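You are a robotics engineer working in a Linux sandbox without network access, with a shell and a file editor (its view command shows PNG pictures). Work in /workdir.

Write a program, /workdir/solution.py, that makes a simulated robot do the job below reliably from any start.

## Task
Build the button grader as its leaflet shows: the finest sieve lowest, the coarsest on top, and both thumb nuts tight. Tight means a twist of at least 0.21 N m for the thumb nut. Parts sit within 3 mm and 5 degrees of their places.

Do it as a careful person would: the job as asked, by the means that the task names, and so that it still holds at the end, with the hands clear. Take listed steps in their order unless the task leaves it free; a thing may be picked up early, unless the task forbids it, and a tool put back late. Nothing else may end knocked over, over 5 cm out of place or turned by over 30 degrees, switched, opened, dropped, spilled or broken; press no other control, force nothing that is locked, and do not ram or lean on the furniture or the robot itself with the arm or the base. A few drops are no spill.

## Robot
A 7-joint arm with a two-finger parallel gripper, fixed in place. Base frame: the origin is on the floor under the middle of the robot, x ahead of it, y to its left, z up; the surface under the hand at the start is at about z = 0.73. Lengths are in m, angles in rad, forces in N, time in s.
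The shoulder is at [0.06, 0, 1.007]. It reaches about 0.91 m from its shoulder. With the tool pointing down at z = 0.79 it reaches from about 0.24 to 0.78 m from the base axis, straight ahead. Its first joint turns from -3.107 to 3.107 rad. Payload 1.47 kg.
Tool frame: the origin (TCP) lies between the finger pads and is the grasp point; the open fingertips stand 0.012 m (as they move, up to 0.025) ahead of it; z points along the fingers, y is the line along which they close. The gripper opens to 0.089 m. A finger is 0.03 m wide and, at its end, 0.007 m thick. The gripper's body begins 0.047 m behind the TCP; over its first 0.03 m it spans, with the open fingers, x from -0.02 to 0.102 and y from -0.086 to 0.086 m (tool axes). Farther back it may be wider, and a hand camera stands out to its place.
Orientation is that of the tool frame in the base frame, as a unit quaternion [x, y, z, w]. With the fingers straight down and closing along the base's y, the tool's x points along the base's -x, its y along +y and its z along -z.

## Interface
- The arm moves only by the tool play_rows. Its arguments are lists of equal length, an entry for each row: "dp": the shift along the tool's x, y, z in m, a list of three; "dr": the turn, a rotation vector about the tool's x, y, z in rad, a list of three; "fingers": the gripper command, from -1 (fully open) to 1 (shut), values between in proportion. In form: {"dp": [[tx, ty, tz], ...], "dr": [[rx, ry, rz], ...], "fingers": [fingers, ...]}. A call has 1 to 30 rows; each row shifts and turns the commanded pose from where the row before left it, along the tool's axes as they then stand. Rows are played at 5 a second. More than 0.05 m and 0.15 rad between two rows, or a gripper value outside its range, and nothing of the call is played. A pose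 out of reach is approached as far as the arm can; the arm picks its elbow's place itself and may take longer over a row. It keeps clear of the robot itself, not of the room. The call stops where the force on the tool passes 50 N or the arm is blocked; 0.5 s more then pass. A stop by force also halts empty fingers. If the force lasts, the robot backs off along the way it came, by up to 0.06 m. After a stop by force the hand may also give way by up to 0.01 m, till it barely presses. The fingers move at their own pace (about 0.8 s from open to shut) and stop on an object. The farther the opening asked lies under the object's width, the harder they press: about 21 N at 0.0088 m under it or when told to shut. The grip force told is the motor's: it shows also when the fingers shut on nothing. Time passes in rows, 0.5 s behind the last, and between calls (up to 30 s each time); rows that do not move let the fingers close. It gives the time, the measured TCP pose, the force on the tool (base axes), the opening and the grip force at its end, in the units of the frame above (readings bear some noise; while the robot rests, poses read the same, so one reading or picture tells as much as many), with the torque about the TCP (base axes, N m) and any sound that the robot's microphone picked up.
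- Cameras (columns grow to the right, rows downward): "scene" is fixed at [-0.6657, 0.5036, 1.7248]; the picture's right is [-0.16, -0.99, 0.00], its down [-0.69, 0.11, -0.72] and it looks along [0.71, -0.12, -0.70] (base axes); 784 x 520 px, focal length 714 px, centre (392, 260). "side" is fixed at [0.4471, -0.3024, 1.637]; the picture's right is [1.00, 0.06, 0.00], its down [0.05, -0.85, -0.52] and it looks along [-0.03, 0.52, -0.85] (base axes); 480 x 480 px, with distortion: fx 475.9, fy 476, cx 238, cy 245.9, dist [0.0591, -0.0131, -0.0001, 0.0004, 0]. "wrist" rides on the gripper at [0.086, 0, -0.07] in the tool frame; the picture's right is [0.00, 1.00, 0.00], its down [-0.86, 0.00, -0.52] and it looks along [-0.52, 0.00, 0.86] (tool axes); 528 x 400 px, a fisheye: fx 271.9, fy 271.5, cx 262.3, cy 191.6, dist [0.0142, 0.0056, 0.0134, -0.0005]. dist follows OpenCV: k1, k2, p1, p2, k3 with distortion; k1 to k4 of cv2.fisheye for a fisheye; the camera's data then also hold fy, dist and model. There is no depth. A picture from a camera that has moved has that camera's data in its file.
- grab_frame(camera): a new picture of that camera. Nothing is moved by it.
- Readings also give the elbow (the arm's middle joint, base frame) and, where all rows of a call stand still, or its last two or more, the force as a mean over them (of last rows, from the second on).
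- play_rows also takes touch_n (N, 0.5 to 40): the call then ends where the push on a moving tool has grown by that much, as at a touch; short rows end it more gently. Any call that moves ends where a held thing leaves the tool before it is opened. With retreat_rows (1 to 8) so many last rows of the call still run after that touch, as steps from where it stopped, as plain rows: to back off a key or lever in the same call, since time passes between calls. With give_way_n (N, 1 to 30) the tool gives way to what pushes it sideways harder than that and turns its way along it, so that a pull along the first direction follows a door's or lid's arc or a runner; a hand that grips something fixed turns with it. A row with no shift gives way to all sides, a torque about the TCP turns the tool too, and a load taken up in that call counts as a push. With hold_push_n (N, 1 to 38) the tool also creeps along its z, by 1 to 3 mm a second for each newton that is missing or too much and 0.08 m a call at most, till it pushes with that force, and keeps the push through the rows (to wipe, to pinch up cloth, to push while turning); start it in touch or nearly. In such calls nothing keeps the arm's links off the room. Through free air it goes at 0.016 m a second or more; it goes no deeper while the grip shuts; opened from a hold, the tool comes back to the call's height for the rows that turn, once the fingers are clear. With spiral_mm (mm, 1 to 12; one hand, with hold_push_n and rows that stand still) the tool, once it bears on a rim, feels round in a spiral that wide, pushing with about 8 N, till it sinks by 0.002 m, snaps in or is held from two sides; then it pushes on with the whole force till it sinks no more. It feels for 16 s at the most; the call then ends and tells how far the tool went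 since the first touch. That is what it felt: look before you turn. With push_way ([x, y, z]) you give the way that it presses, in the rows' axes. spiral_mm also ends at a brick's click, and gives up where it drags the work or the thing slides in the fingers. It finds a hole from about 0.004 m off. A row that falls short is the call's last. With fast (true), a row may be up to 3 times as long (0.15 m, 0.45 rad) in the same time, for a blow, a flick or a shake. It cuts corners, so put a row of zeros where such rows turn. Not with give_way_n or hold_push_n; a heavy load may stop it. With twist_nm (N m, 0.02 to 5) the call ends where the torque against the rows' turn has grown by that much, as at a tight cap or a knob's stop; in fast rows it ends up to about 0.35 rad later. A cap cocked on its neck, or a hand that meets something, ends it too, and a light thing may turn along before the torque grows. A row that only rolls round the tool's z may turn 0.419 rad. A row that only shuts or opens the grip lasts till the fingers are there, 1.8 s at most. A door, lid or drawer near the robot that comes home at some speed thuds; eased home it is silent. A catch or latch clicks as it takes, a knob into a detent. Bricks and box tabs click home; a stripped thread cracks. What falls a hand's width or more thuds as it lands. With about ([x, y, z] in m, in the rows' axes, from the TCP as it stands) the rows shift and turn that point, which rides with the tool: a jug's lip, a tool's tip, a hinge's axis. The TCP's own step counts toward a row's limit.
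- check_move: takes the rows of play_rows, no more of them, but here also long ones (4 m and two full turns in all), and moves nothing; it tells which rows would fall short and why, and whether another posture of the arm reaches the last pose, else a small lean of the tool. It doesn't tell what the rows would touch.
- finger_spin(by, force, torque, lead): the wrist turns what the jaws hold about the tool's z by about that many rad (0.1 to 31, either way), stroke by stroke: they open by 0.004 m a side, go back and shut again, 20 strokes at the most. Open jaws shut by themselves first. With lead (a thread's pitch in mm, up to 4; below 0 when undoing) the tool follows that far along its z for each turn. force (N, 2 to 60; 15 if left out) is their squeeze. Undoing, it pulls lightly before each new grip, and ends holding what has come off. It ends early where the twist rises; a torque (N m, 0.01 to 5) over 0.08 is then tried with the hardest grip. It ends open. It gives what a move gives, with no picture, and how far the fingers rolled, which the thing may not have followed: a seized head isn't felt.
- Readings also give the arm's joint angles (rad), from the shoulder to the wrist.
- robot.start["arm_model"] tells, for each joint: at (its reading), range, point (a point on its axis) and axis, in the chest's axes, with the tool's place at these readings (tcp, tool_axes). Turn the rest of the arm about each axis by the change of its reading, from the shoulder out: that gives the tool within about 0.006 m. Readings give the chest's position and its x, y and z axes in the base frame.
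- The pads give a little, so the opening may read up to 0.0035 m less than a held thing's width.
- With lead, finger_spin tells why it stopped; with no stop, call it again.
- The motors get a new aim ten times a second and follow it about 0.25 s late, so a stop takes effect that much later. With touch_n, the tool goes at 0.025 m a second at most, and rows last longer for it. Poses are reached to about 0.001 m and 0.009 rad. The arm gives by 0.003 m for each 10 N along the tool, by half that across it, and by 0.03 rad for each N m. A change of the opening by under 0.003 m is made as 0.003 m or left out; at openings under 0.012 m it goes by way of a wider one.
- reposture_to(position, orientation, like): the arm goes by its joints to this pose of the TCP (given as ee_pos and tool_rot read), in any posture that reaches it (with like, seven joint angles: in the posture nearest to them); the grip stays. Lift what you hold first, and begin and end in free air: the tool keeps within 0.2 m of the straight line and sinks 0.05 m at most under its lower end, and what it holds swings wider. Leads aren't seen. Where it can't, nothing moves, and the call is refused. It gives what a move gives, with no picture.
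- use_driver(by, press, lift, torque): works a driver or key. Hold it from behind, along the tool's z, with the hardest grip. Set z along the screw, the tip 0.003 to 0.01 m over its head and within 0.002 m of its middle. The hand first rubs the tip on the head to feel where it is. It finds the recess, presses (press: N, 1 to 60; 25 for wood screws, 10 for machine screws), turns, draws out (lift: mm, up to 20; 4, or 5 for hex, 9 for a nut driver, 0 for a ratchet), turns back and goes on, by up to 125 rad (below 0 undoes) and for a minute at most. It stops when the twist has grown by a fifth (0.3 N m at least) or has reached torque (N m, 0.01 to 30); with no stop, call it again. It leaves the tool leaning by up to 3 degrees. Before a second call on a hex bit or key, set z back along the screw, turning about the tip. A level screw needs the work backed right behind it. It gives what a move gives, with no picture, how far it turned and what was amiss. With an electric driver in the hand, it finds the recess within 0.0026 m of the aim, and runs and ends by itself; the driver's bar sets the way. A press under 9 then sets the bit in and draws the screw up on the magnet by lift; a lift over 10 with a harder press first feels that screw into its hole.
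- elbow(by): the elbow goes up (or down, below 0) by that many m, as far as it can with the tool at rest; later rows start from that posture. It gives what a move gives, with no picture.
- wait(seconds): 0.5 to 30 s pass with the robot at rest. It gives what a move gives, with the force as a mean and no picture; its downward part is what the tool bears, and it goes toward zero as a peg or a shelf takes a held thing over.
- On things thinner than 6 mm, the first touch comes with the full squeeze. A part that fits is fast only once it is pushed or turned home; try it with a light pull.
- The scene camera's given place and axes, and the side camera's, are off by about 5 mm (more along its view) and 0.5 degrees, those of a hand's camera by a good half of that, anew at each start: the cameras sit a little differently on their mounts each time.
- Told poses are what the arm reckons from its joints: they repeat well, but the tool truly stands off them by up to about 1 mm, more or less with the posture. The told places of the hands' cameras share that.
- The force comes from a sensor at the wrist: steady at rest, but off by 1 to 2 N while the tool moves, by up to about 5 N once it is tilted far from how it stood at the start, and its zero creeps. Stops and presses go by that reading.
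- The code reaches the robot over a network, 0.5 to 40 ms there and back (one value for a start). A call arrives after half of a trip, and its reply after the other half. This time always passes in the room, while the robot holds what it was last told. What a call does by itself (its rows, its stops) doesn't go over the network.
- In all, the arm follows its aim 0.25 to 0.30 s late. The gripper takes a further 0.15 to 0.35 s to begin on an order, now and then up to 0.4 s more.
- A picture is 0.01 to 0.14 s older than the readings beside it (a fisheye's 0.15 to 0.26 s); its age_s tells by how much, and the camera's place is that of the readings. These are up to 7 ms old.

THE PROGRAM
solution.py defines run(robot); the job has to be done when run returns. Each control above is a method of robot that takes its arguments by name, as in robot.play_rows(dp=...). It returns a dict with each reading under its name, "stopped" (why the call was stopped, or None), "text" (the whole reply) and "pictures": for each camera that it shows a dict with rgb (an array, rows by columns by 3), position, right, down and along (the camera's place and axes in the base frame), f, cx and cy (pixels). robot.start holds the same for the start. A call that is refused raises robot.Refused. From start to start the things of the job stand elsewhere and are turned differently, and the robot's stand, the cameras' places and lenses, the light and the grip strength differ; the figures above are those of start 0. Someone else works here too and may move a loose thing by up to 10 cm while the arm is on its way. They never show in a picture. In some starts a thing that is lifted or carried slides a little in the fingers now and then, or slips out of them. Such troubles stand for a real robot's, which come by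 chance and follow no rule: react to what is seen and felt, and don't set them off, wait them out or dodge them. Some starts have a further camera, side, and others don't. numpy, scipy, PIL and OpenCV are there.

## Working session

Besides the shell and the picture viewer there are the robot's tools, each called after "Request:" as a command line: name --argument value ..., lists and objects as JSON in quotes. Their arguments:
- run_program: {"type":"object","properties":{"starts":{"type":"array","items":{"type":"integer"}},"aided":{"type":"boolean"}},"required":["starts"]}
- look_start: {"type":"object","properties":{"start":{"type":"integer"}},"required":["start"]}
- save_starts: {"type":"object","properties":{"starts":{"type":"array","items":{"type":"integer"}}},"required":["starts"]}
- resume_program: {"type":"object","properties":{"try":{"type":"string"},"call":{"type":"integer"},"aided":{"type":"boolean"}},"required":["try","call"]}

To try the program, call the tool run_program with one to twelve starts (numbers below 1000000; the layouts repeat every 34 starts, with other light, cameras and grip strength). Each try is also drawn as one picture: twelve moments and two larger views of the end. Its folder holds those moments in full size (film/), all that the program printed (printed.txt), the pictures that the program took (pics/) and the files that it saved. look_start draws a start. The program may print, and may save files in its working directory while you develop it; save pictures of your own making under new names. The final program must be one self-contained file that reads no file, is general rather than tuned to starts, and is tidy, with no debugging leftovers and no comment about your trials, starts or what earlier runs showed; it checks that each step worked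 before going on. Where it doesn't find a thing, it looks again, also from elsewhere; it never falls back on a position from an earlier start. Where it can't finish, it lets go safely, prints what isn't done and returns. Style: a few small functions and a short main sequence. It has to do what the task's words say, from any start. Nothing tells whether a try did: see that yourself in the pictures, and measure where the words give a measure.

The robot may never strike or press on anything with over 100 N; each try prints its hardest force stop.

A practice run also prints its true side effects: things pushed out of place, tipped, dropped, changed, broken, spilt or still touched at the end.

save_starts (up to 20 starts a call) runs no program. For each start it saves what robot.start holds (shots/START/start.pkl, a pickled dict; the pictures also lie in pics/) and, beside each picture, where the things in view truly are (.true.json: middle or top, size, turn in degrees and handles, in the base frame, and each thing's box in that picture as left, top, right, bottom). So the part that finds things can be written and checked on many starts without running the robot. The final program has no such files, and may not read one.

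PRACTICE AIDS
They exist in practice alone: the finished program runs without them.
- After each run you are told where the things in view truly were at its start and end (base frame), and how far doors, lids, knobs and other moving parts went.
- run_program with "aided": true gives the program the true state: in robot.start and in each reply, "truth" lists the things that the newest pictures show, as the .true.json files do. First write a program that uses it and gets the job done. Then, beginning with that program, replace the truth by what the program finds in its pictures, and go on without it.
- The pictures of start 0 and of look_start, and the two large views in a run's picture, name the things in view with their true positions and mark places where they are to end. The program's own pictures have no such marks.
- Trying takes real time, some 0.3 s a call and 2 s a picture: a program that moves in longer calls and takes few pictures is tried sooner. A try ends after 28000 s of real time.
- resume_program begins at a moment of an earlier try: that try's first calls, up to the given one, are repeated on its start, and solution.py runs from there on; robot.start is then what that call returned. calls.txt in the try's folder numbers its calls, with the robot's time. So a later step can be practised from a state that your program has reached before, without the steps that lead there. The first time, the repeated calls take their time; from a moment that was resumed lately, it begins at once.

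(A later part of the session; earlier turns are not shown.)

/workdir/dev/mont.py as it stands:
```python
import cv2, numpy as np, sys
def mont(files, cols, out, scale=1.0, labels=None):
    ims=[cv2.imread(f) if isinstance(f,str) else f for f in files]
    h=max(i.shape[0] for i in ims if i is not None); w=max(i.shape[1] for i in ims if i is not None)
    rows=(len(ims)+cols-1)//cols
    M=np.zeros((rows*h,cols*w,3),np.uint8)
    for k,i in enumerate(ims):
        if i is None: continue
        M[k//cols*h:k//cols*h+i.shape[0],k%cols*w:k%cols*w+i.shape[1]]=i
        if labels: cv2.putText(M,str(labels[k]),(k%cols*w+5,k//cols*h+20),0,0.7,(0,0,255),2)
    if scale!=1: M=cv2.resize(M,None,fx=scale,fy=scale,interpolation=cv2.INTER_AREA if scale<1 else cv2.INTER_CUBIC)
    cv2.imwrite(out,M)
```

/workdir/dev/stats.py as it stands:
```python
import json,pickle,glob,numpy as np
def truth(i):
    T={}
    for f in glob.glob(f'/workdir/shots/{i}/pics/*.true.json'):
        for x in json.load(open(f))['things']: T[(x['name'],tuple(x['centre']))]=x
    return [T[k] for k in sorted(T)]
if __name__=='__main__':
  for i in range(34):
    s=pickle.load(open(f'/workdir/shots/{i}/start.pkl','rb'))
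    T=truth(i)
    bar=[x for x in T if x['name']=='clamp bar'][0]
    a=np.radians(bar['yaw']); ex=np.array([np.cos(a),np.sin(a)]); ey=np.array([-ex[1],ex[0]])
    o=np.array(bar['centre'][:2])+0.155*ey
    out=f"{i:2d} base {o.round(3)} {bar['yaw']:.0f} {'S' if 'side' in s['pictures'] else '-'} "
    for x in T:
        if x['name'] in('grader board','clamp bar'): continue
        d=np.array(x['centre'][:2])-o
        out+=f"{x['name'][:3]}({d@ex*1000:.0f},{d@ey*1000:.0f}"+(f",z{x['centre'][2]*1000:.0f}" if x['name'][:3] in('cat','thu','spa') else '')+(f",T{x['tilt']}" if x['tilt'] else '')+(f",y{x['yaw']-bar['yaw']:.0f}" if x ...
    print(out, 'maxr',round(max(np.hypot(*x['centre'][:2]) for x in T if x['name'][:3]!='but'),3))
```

View /workdir/dev/a.png

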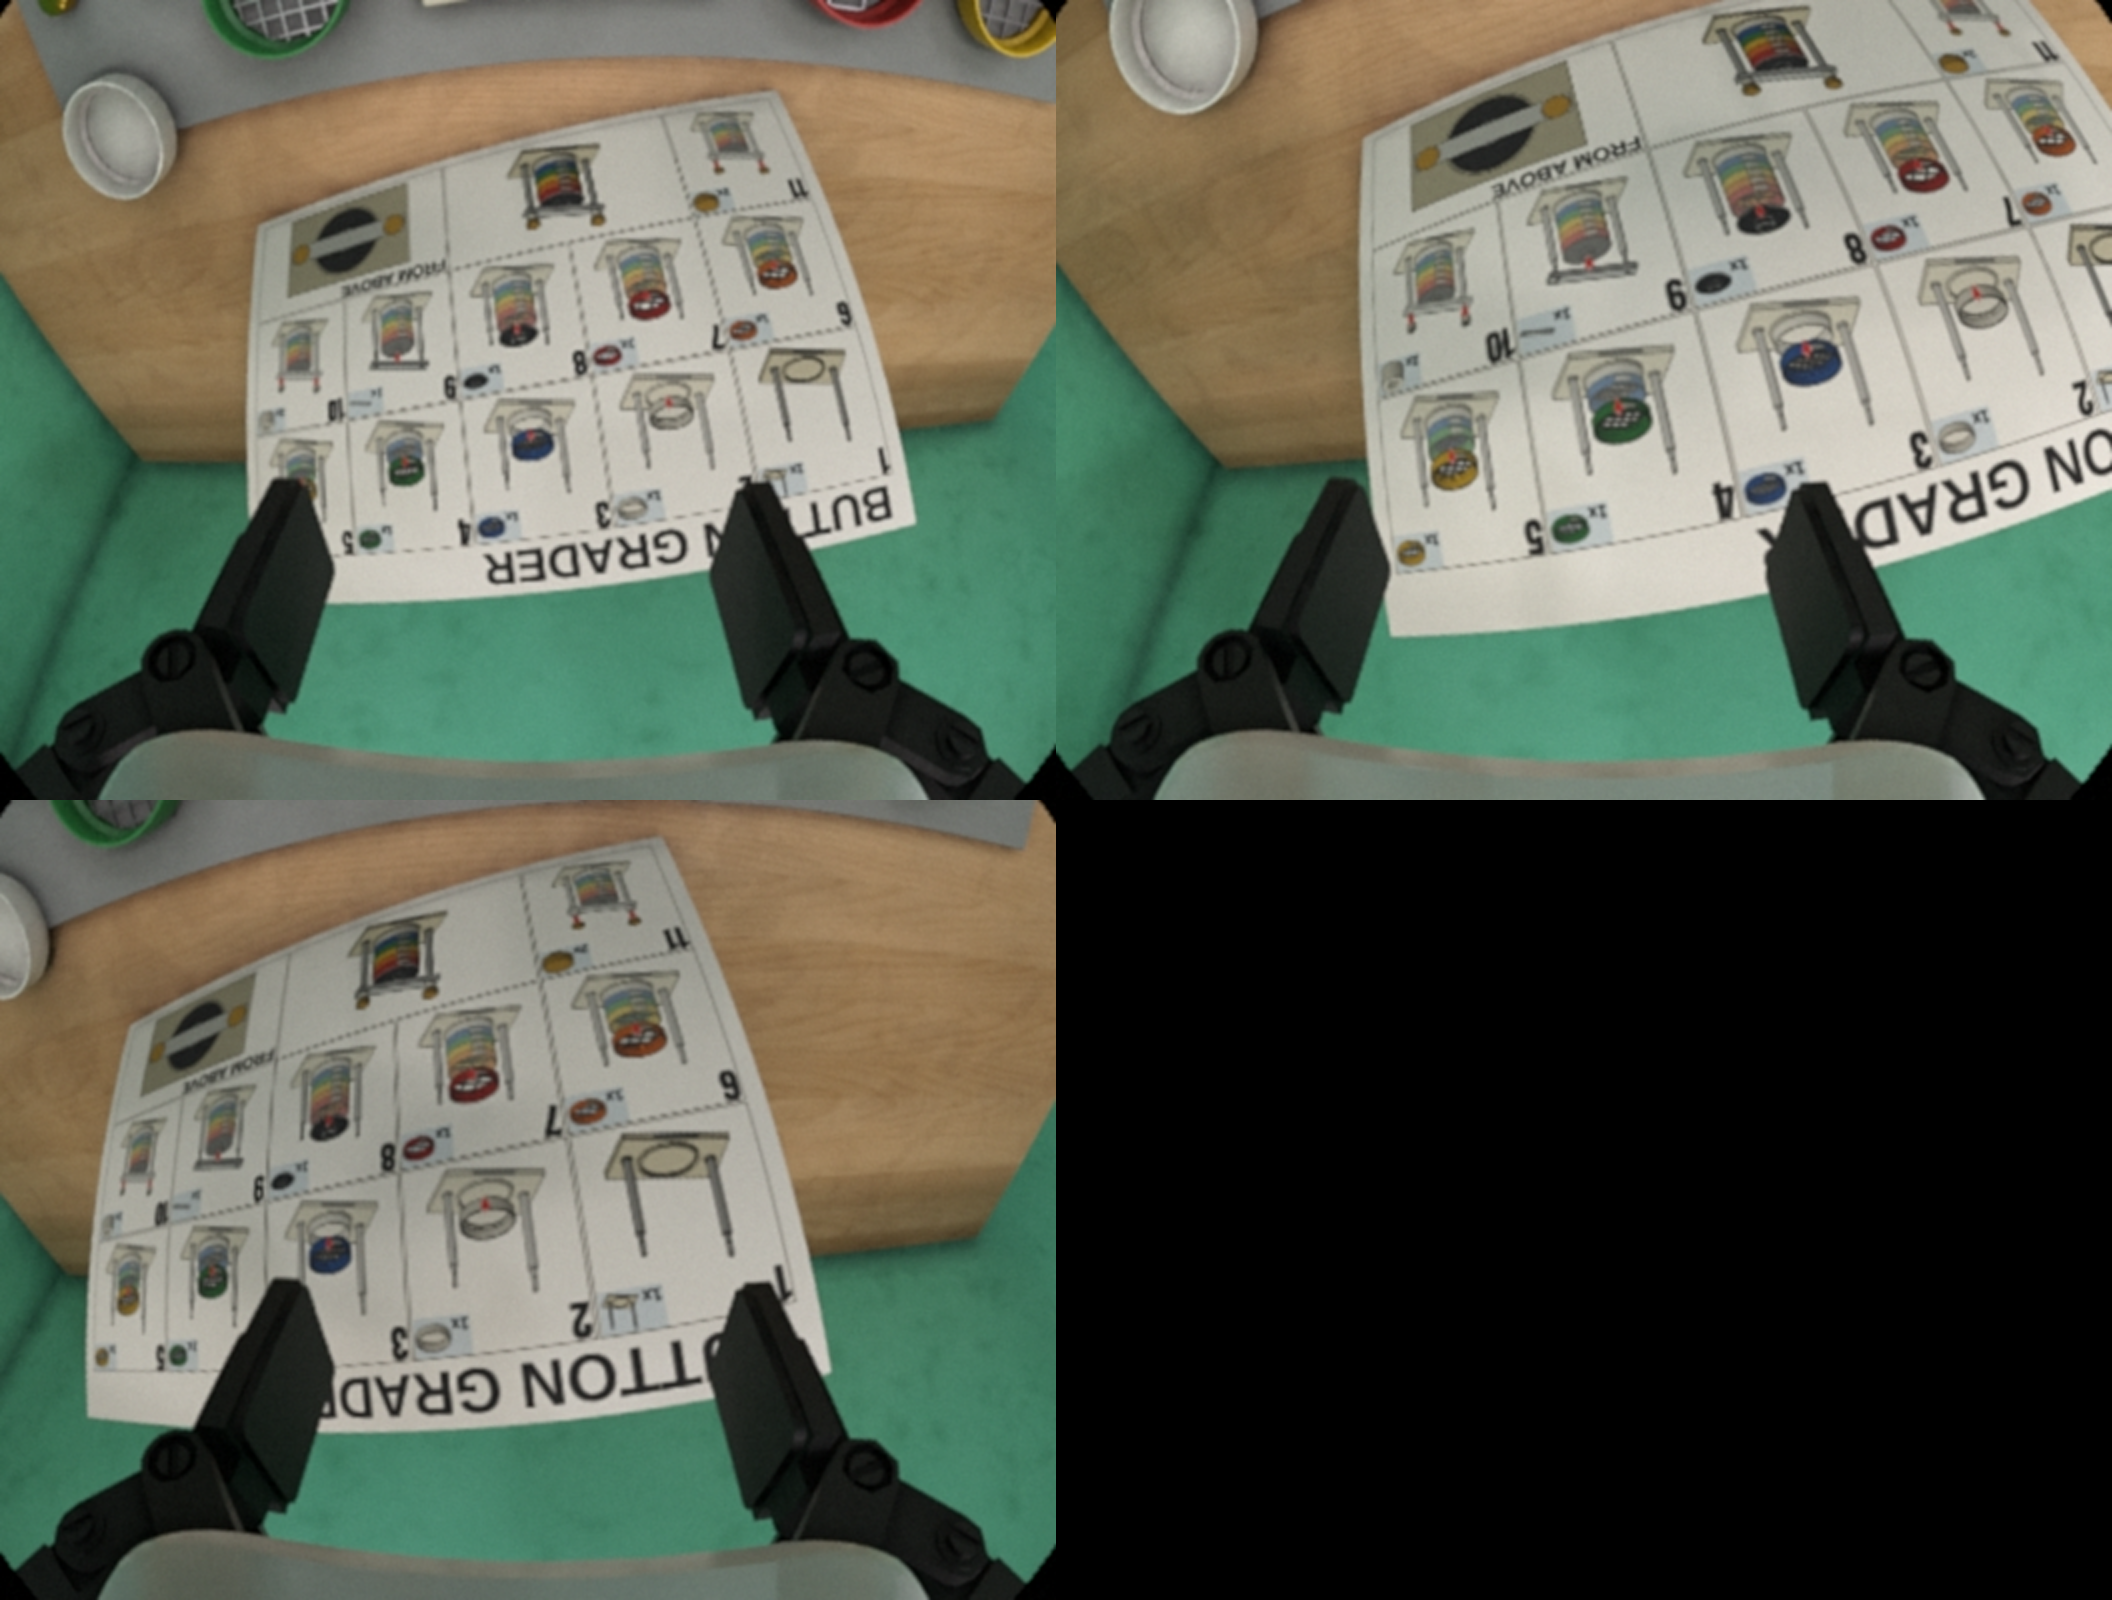

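View /workdir/dev/b.png

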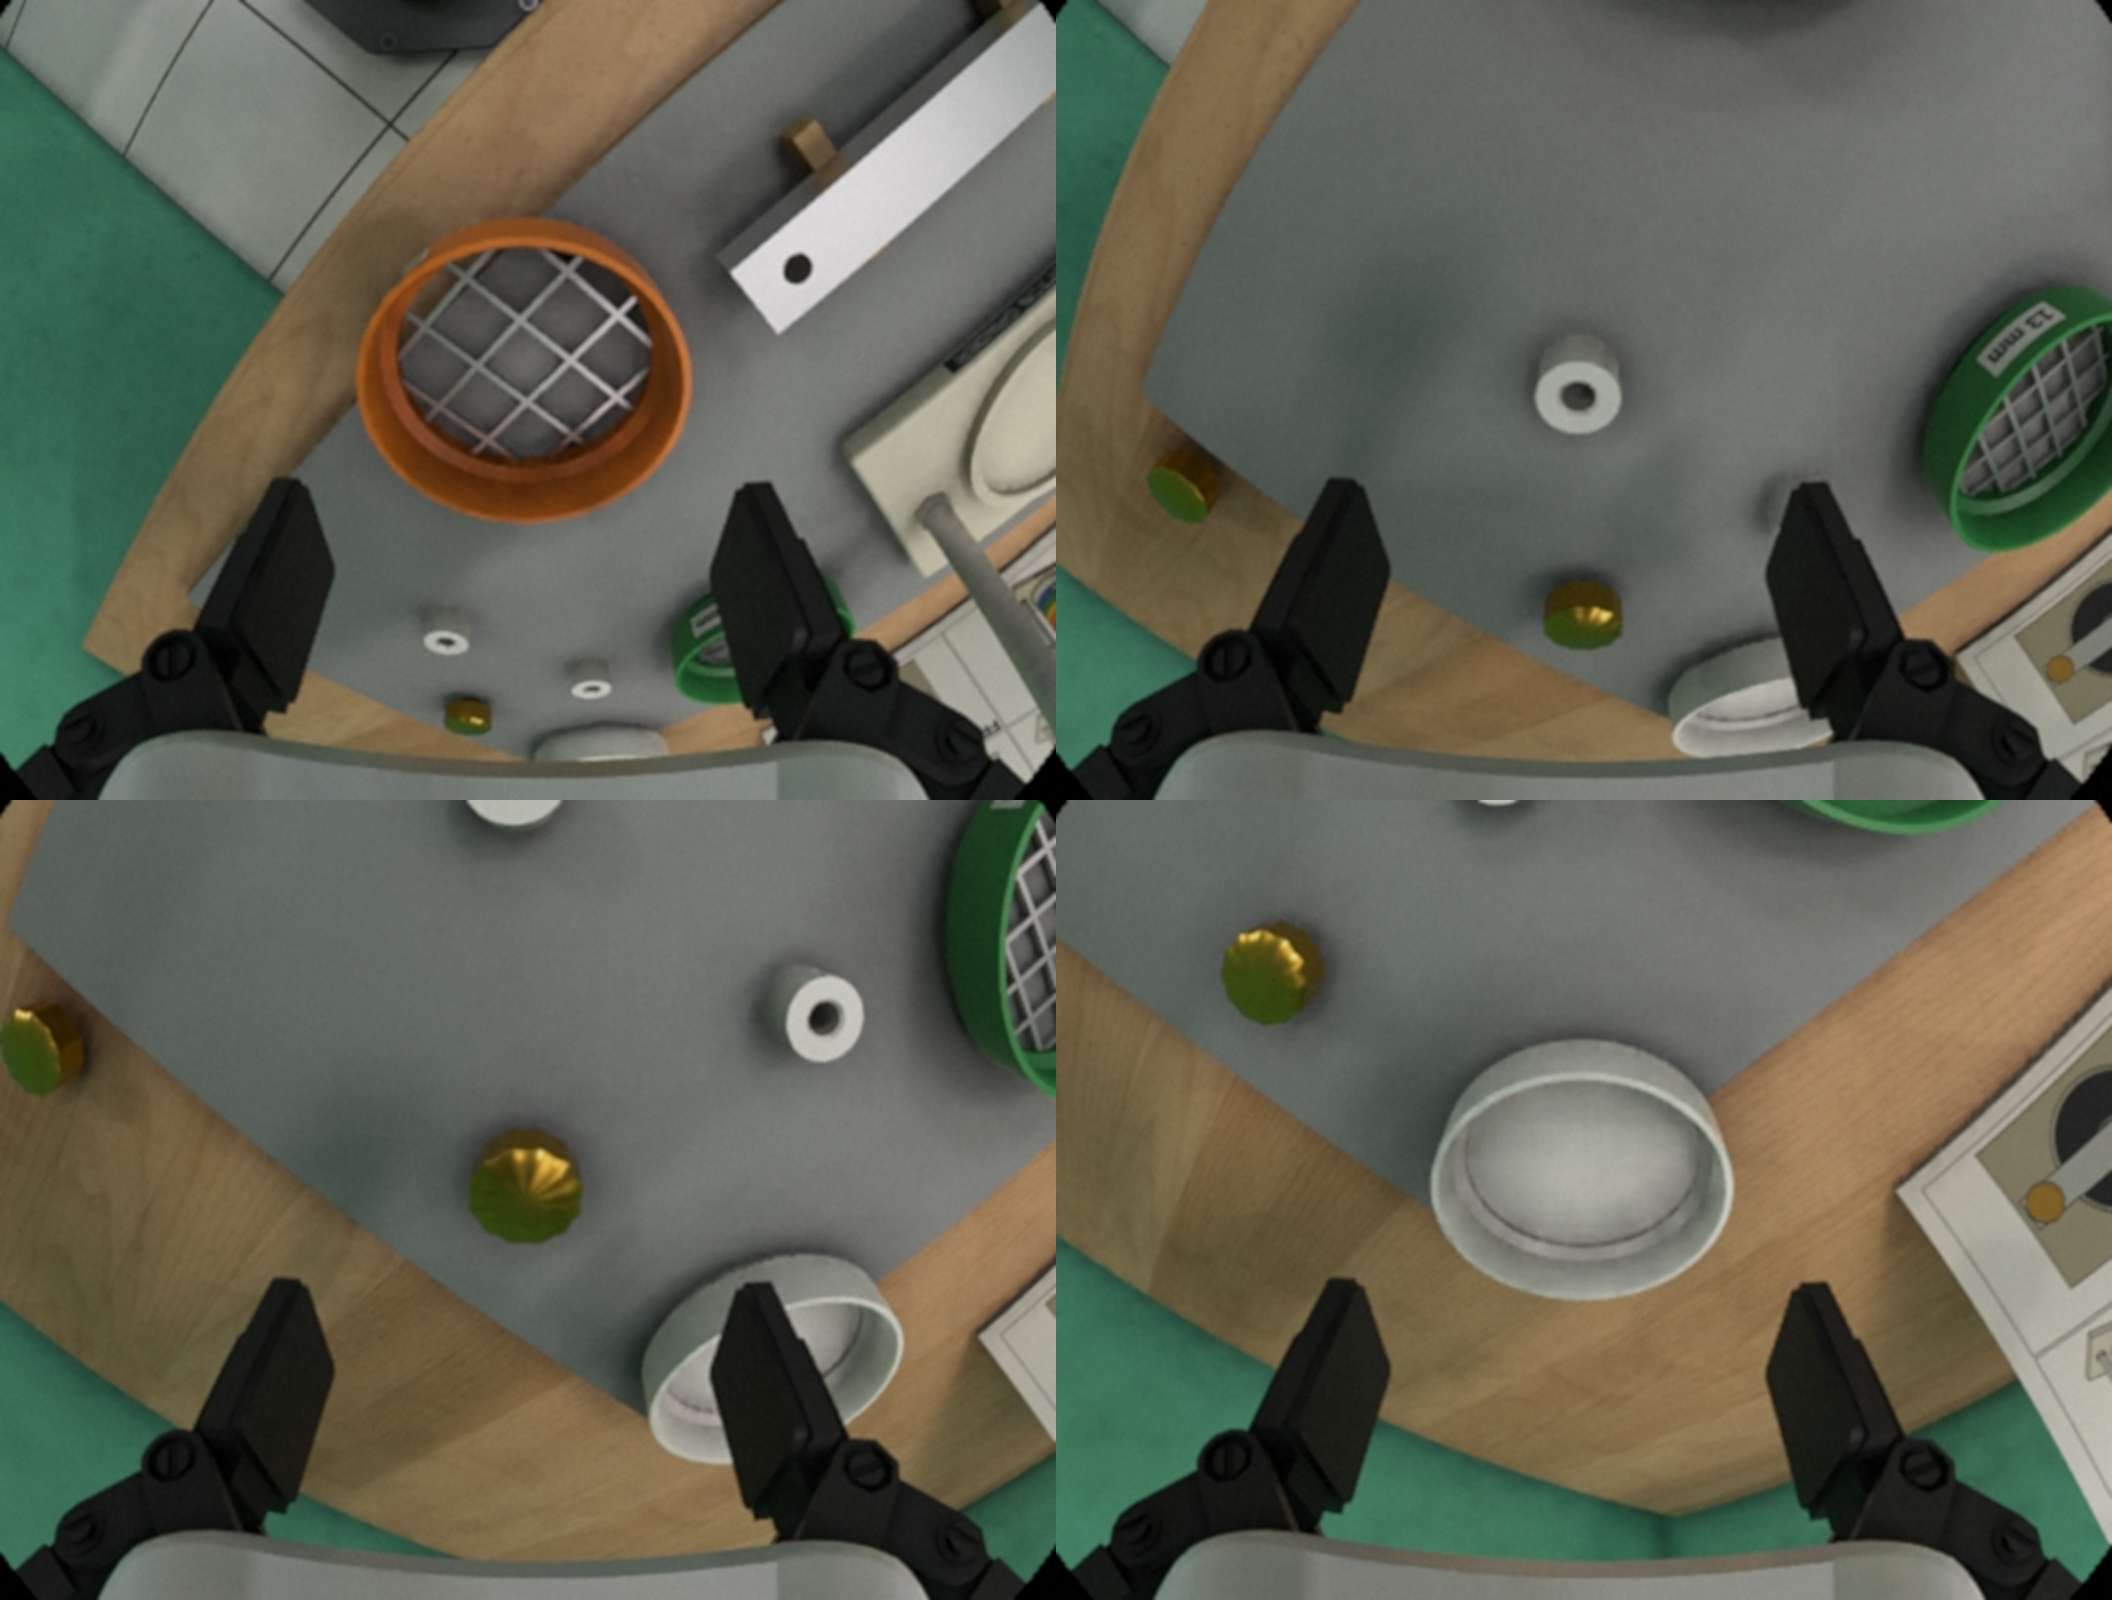

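View /workdir/dev/c.png

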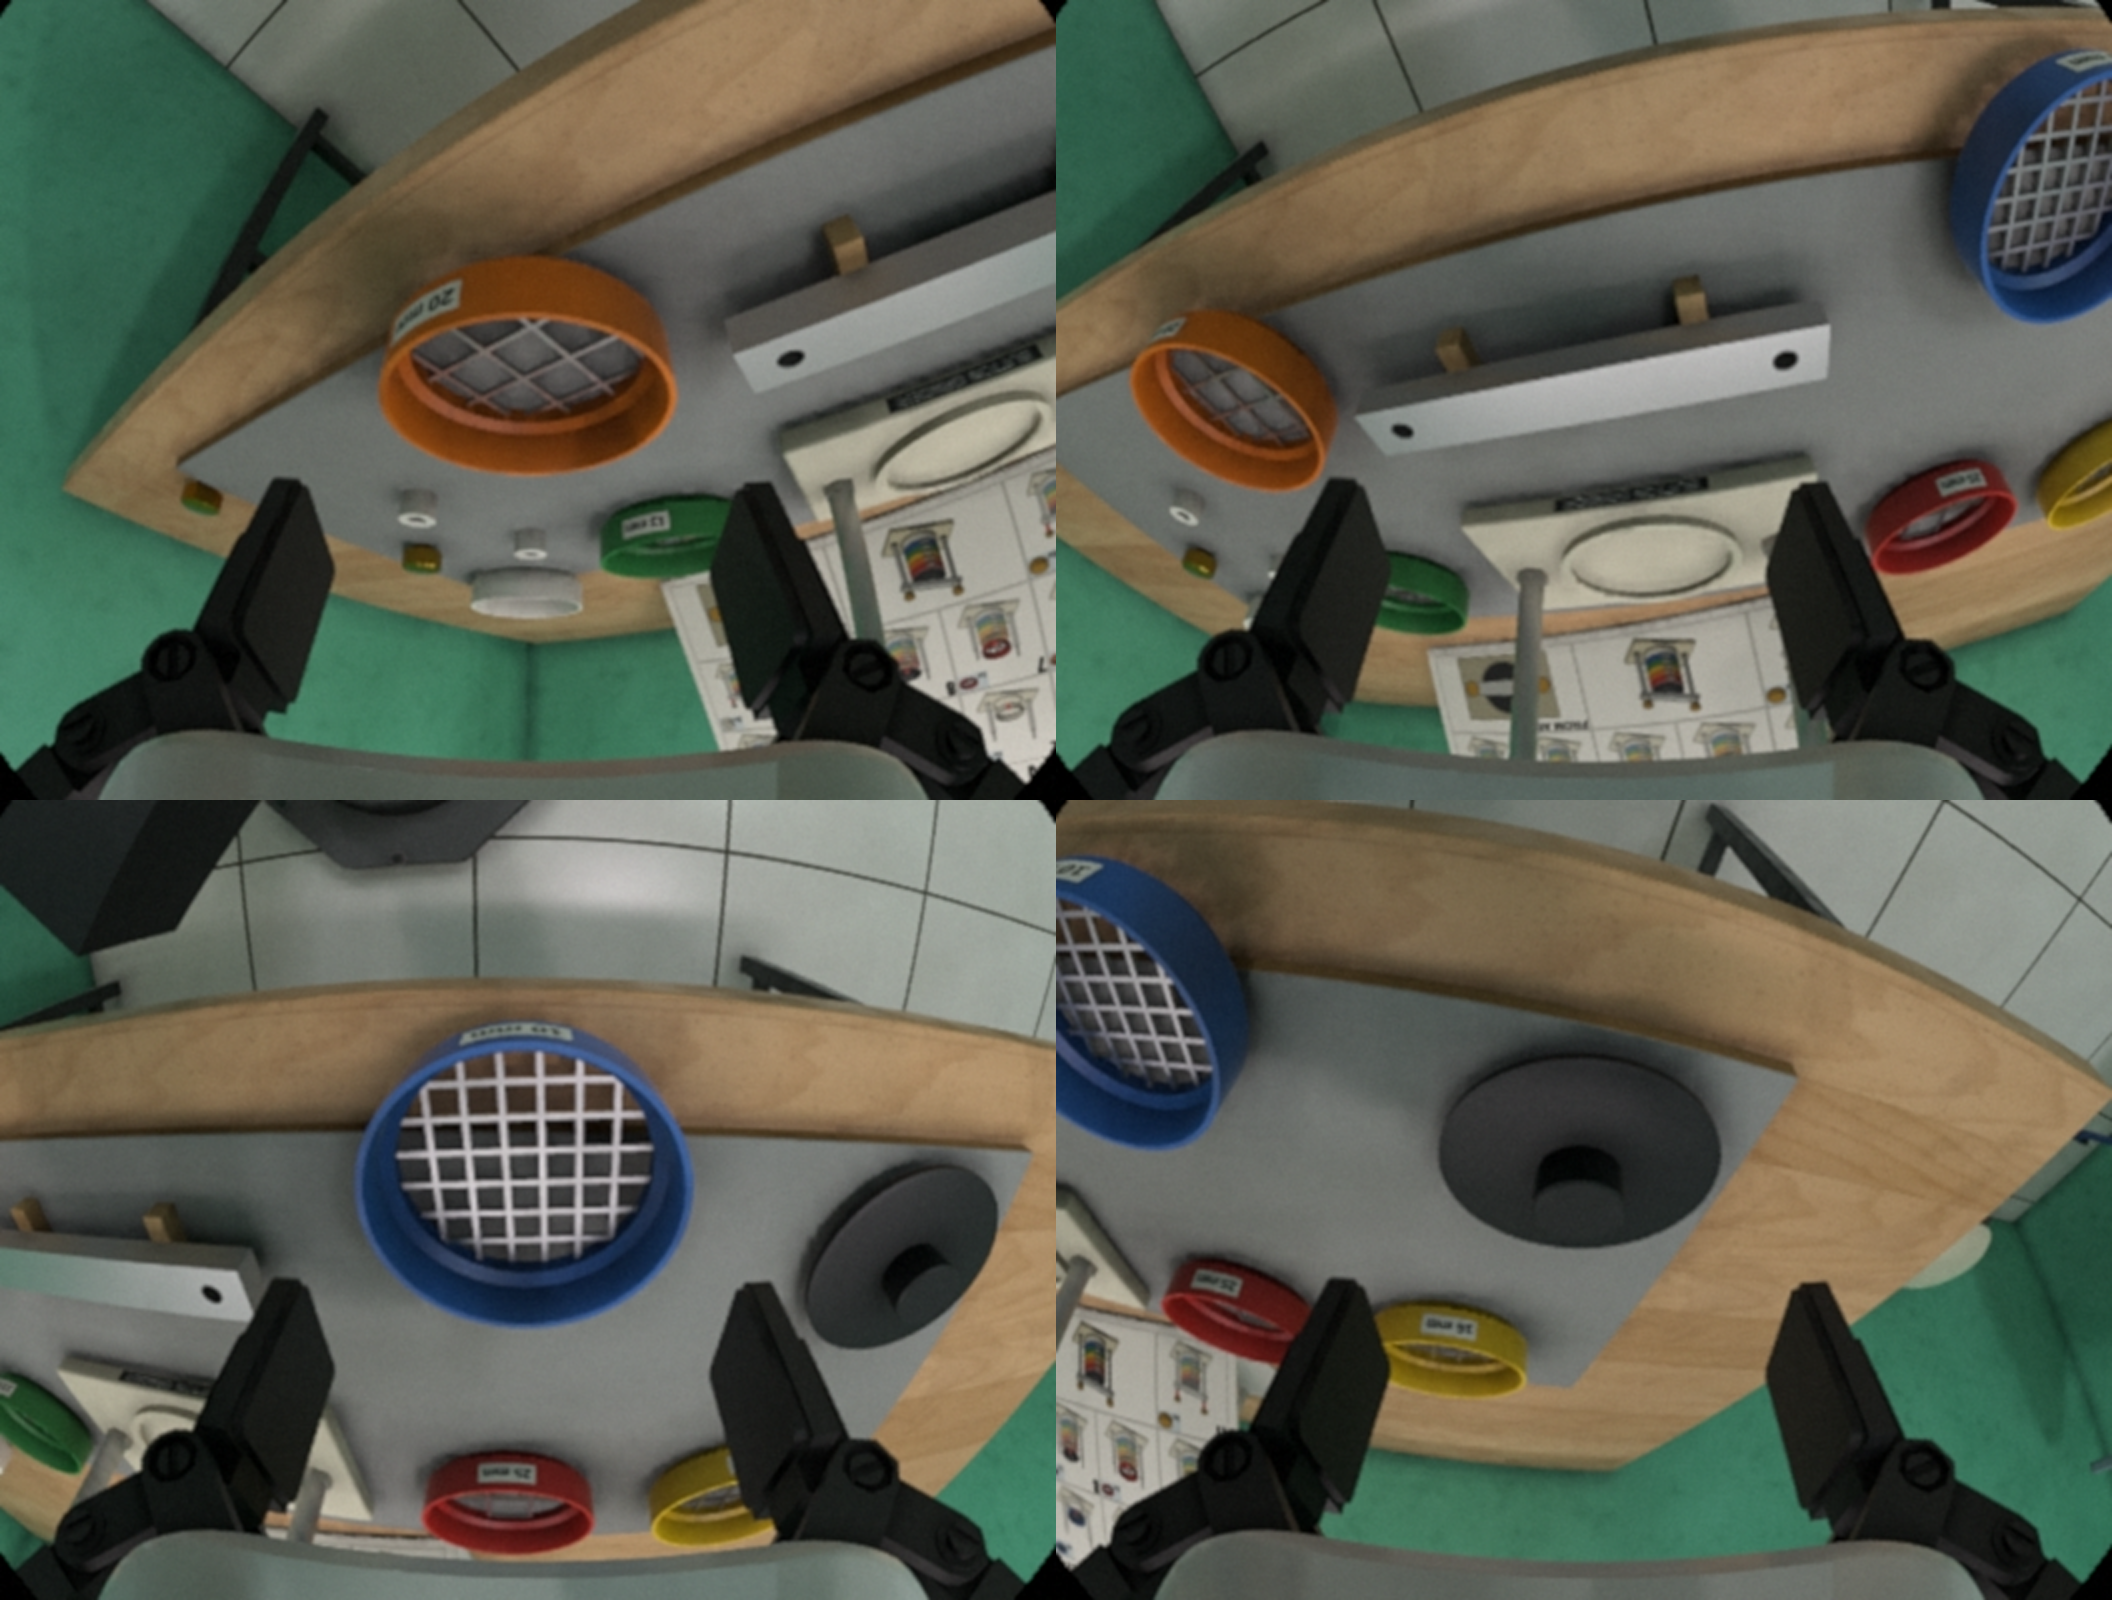

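```bash
cd /workdir; cat > dev/lib0.py <<'E'
import numpy as np, cv2, time, pickle
from scipy.spatial.transform import Rotation as Rot
np.set_printoptions(suppress=True,linewidth=200)
def tool(yaw, lean=0.0):
    """camera looks horizontally along yaw; lean>0 swings the fingers toward the look direction"""
    R=Rot.from_euler('z',yaw).as_matrix()@np.diag([-1.,1,-1])
    return R@Rot.from_euler('y',-lean).as_matrix()
class Arm:
    def __init__(s,robot):
        s.r=robot; s.last=robot.start; s.f=-1.0; s.sync(); s.shots=[]
    def meas(s):
        return np.array(s.last['ee_pos'],float),Rot.from_quat(s.last['tool_rot']).as_matrix()
    def sync(s):
        s.p,s.R=s.meas()
    def rows(s,p,R,step=0.045,ang=0.14):
        d=np.array(p)-s.p; rv=Rot.from_matrix(s.R.T@R).as_rotvec()
        n=int(max(1,np.ceil(np.linalg.norm(d)/step),np.ceil(np.linalg.norm(rv)/ang)))
        dp=[];dr=[];Rc=s.R.copy()
        for i in range(n):
            dp.append((Rc.T@d/n).tolist()); dr.append((rv/n).tolist()); Rc=Rc@Rot.from_rotvec(rv/n).as_matrix()
        return dp,dr
    def go(s,p,R=None,f=None,step=0.045,still=0,**k):
        if R is None: R=s.R
        if f is not None: s.f=f
        p=np.array(p,float)
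        dp,dr=s.rows(p,R,step)
        dp+=[[0,0,0]]*still; dr+=[[0,0,0]]*still
        for i in range(0,len(dp),30):
            s.last=s.r.play_rows(dp=dp[i:i+30],dr=dr[i:i+30],fingers=[s.f]*len(dp[i:i+30]),**k)
            if s.last['stopped']: break
        m,M=s.meas()
        print('go',np.round(p,4),'err',np.round((m-p)*1000,1),np.round(np.degrees(Rot.from_matrix(R.T@M).as_rotvec()),2),s.last['stopped'],'F',s.last['ft_force'],'w',s.last['width'],s.last['grasp_force'],'t',s.last['time_s'],'q7',s.last['joint angles'][6],{k:v for k,v in s.last.items() if k not in KNOWN})
        s.p,s.R=p,R
        if s.last['stopped'] or k: s.sync()
        return s.last
    def shot(s,cam='wrist'):
        g=s.r.grab_frame(camera=cam); g['state']={k:v for k,v in s.last.items() if k not in('pictures','truth')}; s.shots.append(g); return g
    def save(s): pickle.dump(s.shots,open('shots.pkl','wb'))
KNOWN={'stopped','text','time_s','ee_pos','tool_rot','ft_force','moment','width','grasp_force','joint angles','elbow','chest position','chest axes','truth','pictures',"joints allow a turn about the tool's z of"}
E
cat dev/lib0.py > solution.py; cat >> solution.py <<'E'
def run(robot):
    A=Arm(robot)
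    def view(target,yaw,down,dist):
        R=tool(yaw,np.pi/2-down-0.5437)
        c=np.array(target)-R@np.array([-0.5174,0,0.8557])*dist
        A.go(c-R@np.array([0.086,0,-0.07]),R,still=2); A.shot()
    d=np.radians
    B=np.array([0.3889,0.3889,0])
    A.go([0.38,0.38,1.05],tool(d(30)))
    A.go(A.p); A.go(A.p)
    view(B+[0,0,0.9],d(30),d(59),0.22)
    view(B+[0,0,0.9],d(-20),d(70),0.22)
    view(B+[0,0,0.9],d(-70),d(75),0.22)
    view(B+[0,0,0.9],d(-135),d(80),0.22)
    view(B+[0,0,0.9],d(-200),d(75),0.22)
    view(B+[0,0,0.9],d(-250),d(65),0.22)
    A.go([0.33,0.33,1.05],tool(d(-135)))
    A.go([0.33,0.33,1.05],tool(d(-45)))
    A.go([0.33,0.33,1.05],tool(d(30)))
    view(B+[0.053,-0.053,0.94],d(30),d(45),0.15)
    A.go([0.3,0.3,1.0],tool(d(30)))
    view(B+[0,0,0.86],d(30),d(35),0.26)
    A.go([0.3,0.25,0.9],tool(d(0)))
    A.go([0.46,0.165,0.9],tool(d(-45)))
    for f in [-1,-0.5,0,0.3,0.6,0.8,1]:
        A.go([0.47,0.165,0.775],tool(d(-45)),f=f,still=4)
        A.shot()
        r=A.go([0.47,0.165,0.74],touch_n=3,step=0.003)
        if f==-1: print(r['text'])
        A.go(A.p,still=3)
        print('TOUCH',f,r['width'],r['ee_pos'],A.last['ee_pos'],A.last['ft_force'])
    A.go([0.47,0.165,0.85])
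    A.save()
E
```

```text
(no output)
```

Request:
run_program --starts '[0]' --aided true

```text
start 0: the program ran to its end; ended at 69 s after 54 calls; force stops 0; side effects: none; picture: runs/004_start0/film.png
truly, at the start (base frame, m): catch pan middle [0.709, 0.206, 0.753], turned 129.0 degrees; blue sieve middle [0.112, 0.385, 0.753], turned -42.0 degrees; green sieve middle [0.537, 0.276, 0.753], turned -45.0 degrees; yellow sieve middle [0.18, 0.633, 0.753], turned -45.0 degrees; orange sieve middle [0.375, 0.15, 0.753], turned -41.0 degrees; red sieve middle [0.276, 0.537, 0.753], turned -45.0 degrees; sieve cover middle [0.025, 0.532, 0.753], turned 173.0 degrees; clamp bar middle [0.279, 0.279, 0.758], turned -45.0 degrees; spacer collar middle [0.526, 0.11, 0.747], turned -31.0 degrees; spacer collar middle [0.577, 0.187, 0.747], turned -44.0 degrees; thumb nut middle [0.629, 0.112, 0.749], turned -105.0 degrees; thumb nut middle [0.58, -0.05, 0.74], turned 28.0 degrees; grader base middle [0.389, 0.389, 0.846], turned -45.0 degrees; grader board middle [0.354, 0.354, 0.74], turned -45.0 degrees; button grader leaflet middle [0.61, 0.544, 0.863], turned -34.0 degrees
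truly, at the end (base frame, m): catch pan middle [0.709, 0.206, 0.753], turned 129.0 degrees; blue sieve middle [0.112, 0.385, 0.753], turned -42.0 degrees; green sieve middle [0.537, 0.276, 0.753], turned -45.0 degrees; yellow sieve middle [0.18, 0.633, 0.753], turned -45.0 degrees; orange sieve middle [0.374, 0.15, 0.753], turned -41.0 degrees; red sieve middle [0.276, 0.537, 0.753], turned -45.0 degrees; sieve cover middle [0.025, 0.532, 0.753], turned 173.0 degrees; clamp bar middle [0.279, 0.279, 0.758], turned -45.0 degrees; spacer collar middle [0.526, 0.11, 0.747], turned -31.0 degrees; spacer collar middle [0.577, 0.187, 0.747], turned -44.0 degrees; thumb nut middle [0.629, 0.112, 0.749], turned -105.0 degrees; thumb nut middle [0.58, -0.05, 0.74], turned 28.0 degrees; grader board middle [0.354, 0.354, 0.74], turned -45.0 degrees; grader base middle [0.389, 0.389, 0.846], turned -45.0 degrees; button grader leaflet middle [0.61, 0.544, 0.863], turned -34.0 degrees
, 0.7635] [-0.1, -0.1, 0.0]
go [0.47  0.165 0.775] err [-0.6 -0.1  0.1] [0.   0.   0.28] None F [0.3, 0.2, -0.3] w 0.018 0.0 t 55.5 q7 -2.002 {'mean force': [-0.06, 0.2, -0.07]}
go [0.47  0.165 0.74 ] err [-0.4 -0.1 24. ] [0.   0.   0.28] stopped in row 6: the force on the tool changed by as much as was asked; the commanded pose now lies on the row's line, as far along as the tool got F [-0.2, 0.4, 0.8] w 0.018 0.1 t 57.2 q7 -2.005 {'stopped in row 6': "the force on the tool changed by as much as was asked; the commanded pose now lies on the row's line, as far along as the tool got"}
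go [0.4696 0.1649 0.764 ] err [-0.1  0.   0. ] [0. 0. 0.] None F [0.1, 0.3, 0.3] w 0.018 0.1 t 58.6 q7 -2.005 {'mean force': [0.06, 0.21, 0.39]}
TOUCH 0.6 0.018 [0.4696, 0.1649, 0.764] [0.4695, 0.1649, 0.764] [0.1, 0.3, 0.3]
go [0.47  0.165 0.775] err [-0.2 -0.1 -0.6] [0.   0.   0.28] None F [-0.1, 0.1, -0.5] w 0.0085 0.0 t 60.1 q7 -2.0 {'mean force': [0.17, 0.07, -0.17]}
go [0.47  0.165 0.74 ] err [ 0.1 -0.1 23.7] [0.   0.   0.28] stopped in row 6: the force on the tool changed by as much as was asked; the commanded pose now lies on the row's line, as far along as the tool got F [0.4, -0.1, 1.1] w 0.0085 0.3 t 61.8 q7 -2.004 {'stopped in row 6': "the force on the tool changed by as much as was asked; the commanded pose now lies on the row's line, as far along as the tool got"}
go [0.4701 0.1649 0.7637] err [0. 0. 0.] [0. 0. 0.] None F [0.6, 0.0, 0.5] w 0.0085 0.1 t 63.1 q7 -2.004 {'mean force': [0.54, 0.02, 0.6]}
TOUCH 0.8 0.0085 [0.4701, 0.1649, 0.7637] [0.4701, 0.1649, 0.7637] [0.6, 0.0, 0.5]
go [0.47  0.165 0.775] err [-0.4 -0.1 -0.1] [ 0.    0.   -0.23] None F [0.5, 0.6, -0.3] w 0.0 16.2 t 64.7 q7 -2.007 {'mean force': [0.43, 0.58, -0.09]}
go [0.47  0.165 0.74 ] err [-0.2  0.1 23. ] [ 0.    0.   -0.23] stopped in row 6: the force on the tool changed by as much as was asked; the commanded pose now lies on the row's line, as far along as the tool got F [0.6, 0.0, 0.5] w 0.0 15.4 t 66.5 q7 -2.009 {'stopped in row 6': "the force on the tool changed by as much as was asked; the commanded pose now lies on the row's line, as far along as the tool got"}
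go [0.4698 0.1651 0.763 ] err [0. 0. 0.] [0. 0. 0.] None F [0.6, 0.3, 0.2] w 0.0 16.1 t 67.8 q7 -2.009 {'mean force': [0.61, 0.2, 0.19]}
TOUCH 1 0.0 [0.4698, 0.1651, 0.763] [0.4698, 0.1651, 0.763] [0.6, 0.3, 0.2]
go [0.47  0.165 0.85 ] err [-0.4  0.2 -0.4] [ 0.    0.   -0.11] None F [0.3, 0.2, -0.4] w 0.0 15.6 t 68.8 q7 -1.984 {}
```

Request:
save_starts --starts '[56,60,34022,500011,999999,777777]'

```text
shots/56: start.pkl, pics/000_scene.true.json, pics/000_wrist.true.json, pics/000_side.true.json
shots/60: start.pkl, pics/000_scene.true.json, pics/000_wrist.true.json, pics/000_side.true.json
shots/34022: start.pkl, pics/000_scene.true.json, pics/000_wrist.true.json, pics/000_side.true.json
shots/500011: start.pkl, pics/000_scene.true.json, pics/000_wrist.true.json, pics/000_side.true.json
shots/999999: start.pkl, pics/000_scene.true.json, pics/000_wrist.true.json, pics/000_side.true.json
shots/777777: start.pkl, pics/000_scene.true.json, pics/000_wrist.true.json, pics/000_side.true.json
```

```bash
cd /workdir; cut -c1-200 runs/004_start0/printed.txt | head -42; grep TOUCH runs/004_start0/printed.txt; cd dev; python3 -c "
from stats import *
for i in [56,60,34022,500011,999999,777777]:
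    a={x['name']+str(x['centre']):x['tilt'] for x in truth(i)}; b={x['name']+str(x['centre']):x['tilt'] for x in truth(i%34)}
    s=pickle.load(open(f'../shots/{i}/start.pkl','rb'))
    print(i,i%34,[k for k in a if k not in b],s['ee_pos'],list(s['pictures']),{k:v for k,v in s['pictures']['wrist'].items() if k in('f','cx','cy','dist')},s['pictures']['scene']['position'],s['pictures']['scene']['rgb'].shape)
"; python3 -c "
import pickle,cv2
from mont import *
S=pickle.load(open('../runs/004_start0/shots.pkl','rb'))
ims=[s['pictures']['wrist']['rgb'][:,:,::-1] for s in S]
mont(ims[:8]+[ims[-1]],3,'a.png',1.2)
"
```

```text
go [0.38 0.38 1.05] err [ 0.3  0.6 -0.3] [-0.14  0.08 -0.02] None F [-0.1, 0.2, 0.3] w 0.0887 0.1 t 1.6 q7 -2.796 {}
go [0.38 0.38 1.05] err [ 0.2  0.4 -0.3] [-0.14  0.08 -0.02] None F [-0.2, 0.1, -0.2] w 0.0887 0.1 t 2.3 q7 -2.794 {'mean force': [-0.1, 0.08, -0.18]}
go [0.38 0.38 1.05] err [ 0.2  0.4 -0.2] [-0.14  0.08 -0.02] None F [0.1, 0.3, -0.2] w 0.0887 0.0 t 3.0 q7 -2.794 {'mean force': [-0.1, 0.08, -0.18]}
go [0.3651 0.3751 1.0183] err [ 0.  -0.1 -0.3] [-0.14 -0.07 -0.02] None F [0.1, -0.1, -0.1] w 0.0887 0.1 t 4.2 q7 -2.779 {'mean force': [0.04, 0.11, -0.69]}
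go [0.3847 0.3904 1.0214] err [ 0.6 -0.5 -0. ] [-0.13  0.06  0.12] None F [-0.1, 0.1, -0.1] w 0.0887 0.1 t 6.5 q7 -2.037 {'mean force': [0.12, 0.03, -0.03]}
go [0.391  0.3831 1.0213] err [0.1 0.5 0.4] [ 0.19  0.15 -0.06] None F [0.5, 0.1, -0.1] w 0.0887 0.2 t 8.9 q7 -1.286 {'mean force': [0.56, 0.19, -0.21]}
go [0.3771 0.3771 1.0203] err [ 0.1 -0.4  0.1] [ 0.31  0.17 -0.19] None F [0.3, -0.1, -0.4] w 0.0887 0.1 t 11.7 q7 0.072 {'mean force': [0.24, -0.18, -0.26]}
go [0.3831 0.391  1.0213] err [ 0.1 -0.1  0.2] [ 0.28 -0.08 -0.07] None F [0.3, 0.0, -0.1] w 0.0887 0.1 t 14.4 q7 1.461 {'mean force': [0.25, -0.21, -0.02]}
go [0.394  0.3748 1.0206] err [-0.   0.3  0. ] [ 0.15  0.05 -0.06] None F [0.1, -0.3, -0.2] w 0.0887 0.0 t 16.8 q7 2.162 {'mean force': [0.33, -0.12, -0.28]}
go [0.33 0.33 1.05] err [-0.6  0.5 -0.6] [-0.09  0.21 -0.03] None F [0.8, 0.4, -0.1] w 0.0887 0.1 t 20.3 q7 0.072 {}
go [0.33 0.33 1.05] err [ 0.6  0.6 -0.5] [ 0.02 -0.26 -0.33] None F [-0.1, 0.1, -0.5] w 0.0887 0.0 t 23.3 q7 -1.485 {}
go [0.33 0.33 1.05] err [ 0.4 -0.2 -0.7] [ 0.06 -0.22 -0.02] None F [0.1, -0.1, 0.1] w 0.0887 0.1 t 25.8 q7 -2.782 {}
go [0.4369 0.333  0.9987] err [ 0.2  0.4 -0.3] [ 0.09  0.08 -0.27] None F [0.6, -0.1, -0.1] w 0.0887 0.0 t 27.4 q7 -2.883 {'mean force': [1.12, 0.16, 0.04]}
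go [0.3 0.3 1. ] err [-0.1 -0.1 -1.4] [-0.05 -0.25 -0.27] None F [0.1, 0.1, -0.2] w 0.0887 0.0 t 28.7 q7 -2.78 {}
go [0.2971 0.3359 0.9798] err [ 0.1 -0.2 -0.4] [ 0.09 -0.04  0.12] None F [0.4, -0.3, 0.2] w 0.0887 0.1 t 30.2 q7 -2.505 {'mean force': [0.48, 0.07, 0.15]}
go [0.3  0.25 0.9 ] err [-0.4  0.2  0.1] [ 0.   -0.11  0.  ] None F [0.0, -1.0, -0.3] w 0.0887 0.0 t 31.8 q7 -2.34 {}
go [0.46  0.165 0.9  ] err [1.1 0.5 0.1] [-0.26 -0.02 -0.08] None F [0.1, 0.3, -0.8] w 0.0887 0.1 t 33.8 q7 -1.965 {}
go [0.47  0.165 0.775] err [ 0.6  0.4 -0.4] [-0.26 -0.02 -0.23] None F [0.5, -0.2, 0.2] w 0.0887 0.0 t 35.7 q7 -2.023 {'mean force': [0.7, -0.19, -0.32]}
go [0.47  0.165 0.74 ] err [ 1.3  0.6 10.9] [-0.11  0.04 -0.23] stopped in row 10: the force on the tool changed by as much as was asked; the commanded pose now lies on the row's line, as far along as
time_s: 38.3
ee_pos: [0.4713, 0.1656, 0.7509]
tool_rot: [0.381, 0.925, 0.001, 0.0]
ft_force: [-0.1, 0.0, 0.8]
moment: [-0.02, 0.02, 0.02]
width: 0.0887
grasp_force: 0.1
joint angles: [0.489, 0.325, -0.101, 2.349, 0.073, 0.469, -2.032]
elbow: [0.1891, 0.063, 1.268]
joints allow a turn about the tool's z of: [5.76, -1.745]
chest position: [0.0001, 0.0001, 1.0071]
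chest axes: [[1.0, 0.0, 0.0], [0.0, 1.0, 0.0], [0.0, 0.0, 1.0]]
stopped in row 10: the force on the tool changed by as much as was asked; the commanded pose now lies on the row's line, as far along as the tool got
go [0.4713 0.1656 0.7509] err [0.  0.  0.1] [-0.15 -0.06 -0.  ] None F [0.2, -0.2, 0.3] w 0.0887 0.1 t 39.7 q7 -2.032 {'mean force': [0.11, -0.19, 0.38]}
TOUCH -1 0.0887 [0.4713, 0.1656, 0.7509] [0.4713, 0.1656, 0.751] [0.2, -0.2, 0.3]
go [0.47  0.165 0.775] err [-0.5  0.2 -0.1] [0.04 0.11 0.18] None F [0.6, 0.0, -0.1] w 0.0668 0.1 t 41.2 q7 -2.011 {'mean force': [0.39, -0.26, 0.11]}
go [0.47  0.165 0.74 ] err [-0.2  0.5 18.2] [0.04 0.11 0.28] stopped in row 8: the force on the tool changed by as much as was asked; the commanded pose now lies on the row's line, as far along as the
go [0.4698 0.1655 0.7582] err [0.  0.  0.1] [0. 0. 0.] None F [0.2, 0.0, 0.6] w 0.0673 0.3 t 44.7 q7 -2.016 {'mean force': [0.1, -0.14, 0.66]}
TOUCH -0.5 0.0673 [0.4698, 0.1655, 0.7582] [0.4698, 0.1655, 0.7583] [0.2, 0.0, 0.6]
go [0.47  0.165 0.775] err [ 0.2 -0.2 -0.3] [ 0.04  0.11 -0.23] None F [0.5, -0.1, -0.5] w 0.044 0.1 t 46.2 q7 -2.016 {'mean force': [0.25, -0.12, -0.19]}
go [0.47  0.165 0.74 ] err [ 0.8 -0.3 22.4] [ 0.    0.   -0.23] stopped in row 6: the force on the tool changed by as much as was asked; the commanded pose now lies on the row's line, as far along as 
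go [0.4708 0.1647 0.7624] err [-1.1  0.1  0.2] [ 0.04  0.11 -0.  ] None F [0.6, 0.1, 0.0] w 0.044 0.0 t 49.4 q7 -2.019 {'mean force': [0.62, 0.06, 0.14]}
TOUCH 0 0.044 [0.4708, 0.1647, 0.7624] [0.4697, 0.1648, 0.7626] [0.6, 0.1, 0.0]
TOUCH -1 0.0887 [0.4713, 0.1656, 0.7509] [0.4713, 0.1656, 0.751] [0.2, -0.2, 0.3]
TOUCH -0.5 0.0673 [0.4698, 0.1655, 0.7582] [0.4698, 0.1655, 0.7583] [0.2, 0.0, 0.6]
TOUCH 0 0.044 [0.4708, 0.1647, 0.7624] [0.4697, 0.1648, 0.7626] [0.6, 0.1, 0.0]
TOUCH 0.3 0.0312 [0.4695, 0.1648, 0.7635] [0.4695, 0.1648, 0.7635] [-0.1, -0.1, 0.0]
TOUCH 0.6 0.018 [0.4696, 0.1649, 0.764] [0.4695, 0.1649, 0.764] [0.1, 0.3, 0.3]
TOUCH 0.8 0.0085 [0.4701, 0.1649, 0.7637] [0.4701, 0.1649, 0.7637] [0.6, 0.0, 0.5]
TOUCH 1 0.0 [0.4698, 0.1651, 0.763] [0.4698, 0.1651, 0.763] [0.6, 0.3, 0.2]
56 22 [] [0.4324, 0.0526, 1.0455] ['scene', 'wrist', 'side'] {'f': 271.9, 'cx': 262.3, 'cy': 191.6, 'dist': array([ 0.0142,  0.0056,  0.0134, -0.0005])} [-0.6723  0.5477  1.7129] (520, 784, 3)
60 26 [] [0.4299, -0.0354, 1.0782] ['scene', 'wrist', 'side'] {'f': 271.9, 'cx': 262.3, 'cy': 191.6, 'dist': array([ 0.0142,  0.0056,  0.0134, -0.0005])} [-0.0578  0.4608  1.6868] (520, 784, 3)
34022 22 [] [0.4585, 0.0643, 1.0705] ['scene', 'wrist', 'side'] {'f': 271.9, 'cx': 262.3, 'cy': 191.6, 'dist': array([ 0.0142,  0.0056,  0.0134, -0.0005])} [-0.3578  0.4668  1.5563] (520, 784, 3)
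500011 7 ['grader base[0.46, 0.389, 0.846]', 'grader board[0.424, 0.354, 0.74]'] [0.1899, 0.4787, 1.0458] ['scene', 'wrist', 'side'] {'f': 271.9, 'cx': 262.3, 'cy': 191.6, 'dist': array([ 0.0142,  0.0056,  0.0134, -0.0005])} [-0.3126  0.3705  1.51  ] (520, 784, 3)
999999 25 ['button grader leaflet[0.648, 0.585, 0.863]'] [0.4334, 0.3126, 1.016] ['scene', 'wrist', 'side'] {'f': 271.9, 'cx': 262.3, 'cy': 191.6, 'dist': array([ 0.0142,  0.0056,  0.0134, -0.0005])} [-0.3545  0.6206  1.3957] (520, 784, 3)
777777 27 [] [0.2182, 0.4448, 1.0938] ['scene', 'wrist', 'side'] {'f': 271.9, 'cx': 262.3, 'cy': 191.6, 'dist': array([ 0.0142,  0.0056,  0.0134, -0.0005])} [ 0.3461 -0.3175  1.6405] (520, 784, 3)
```

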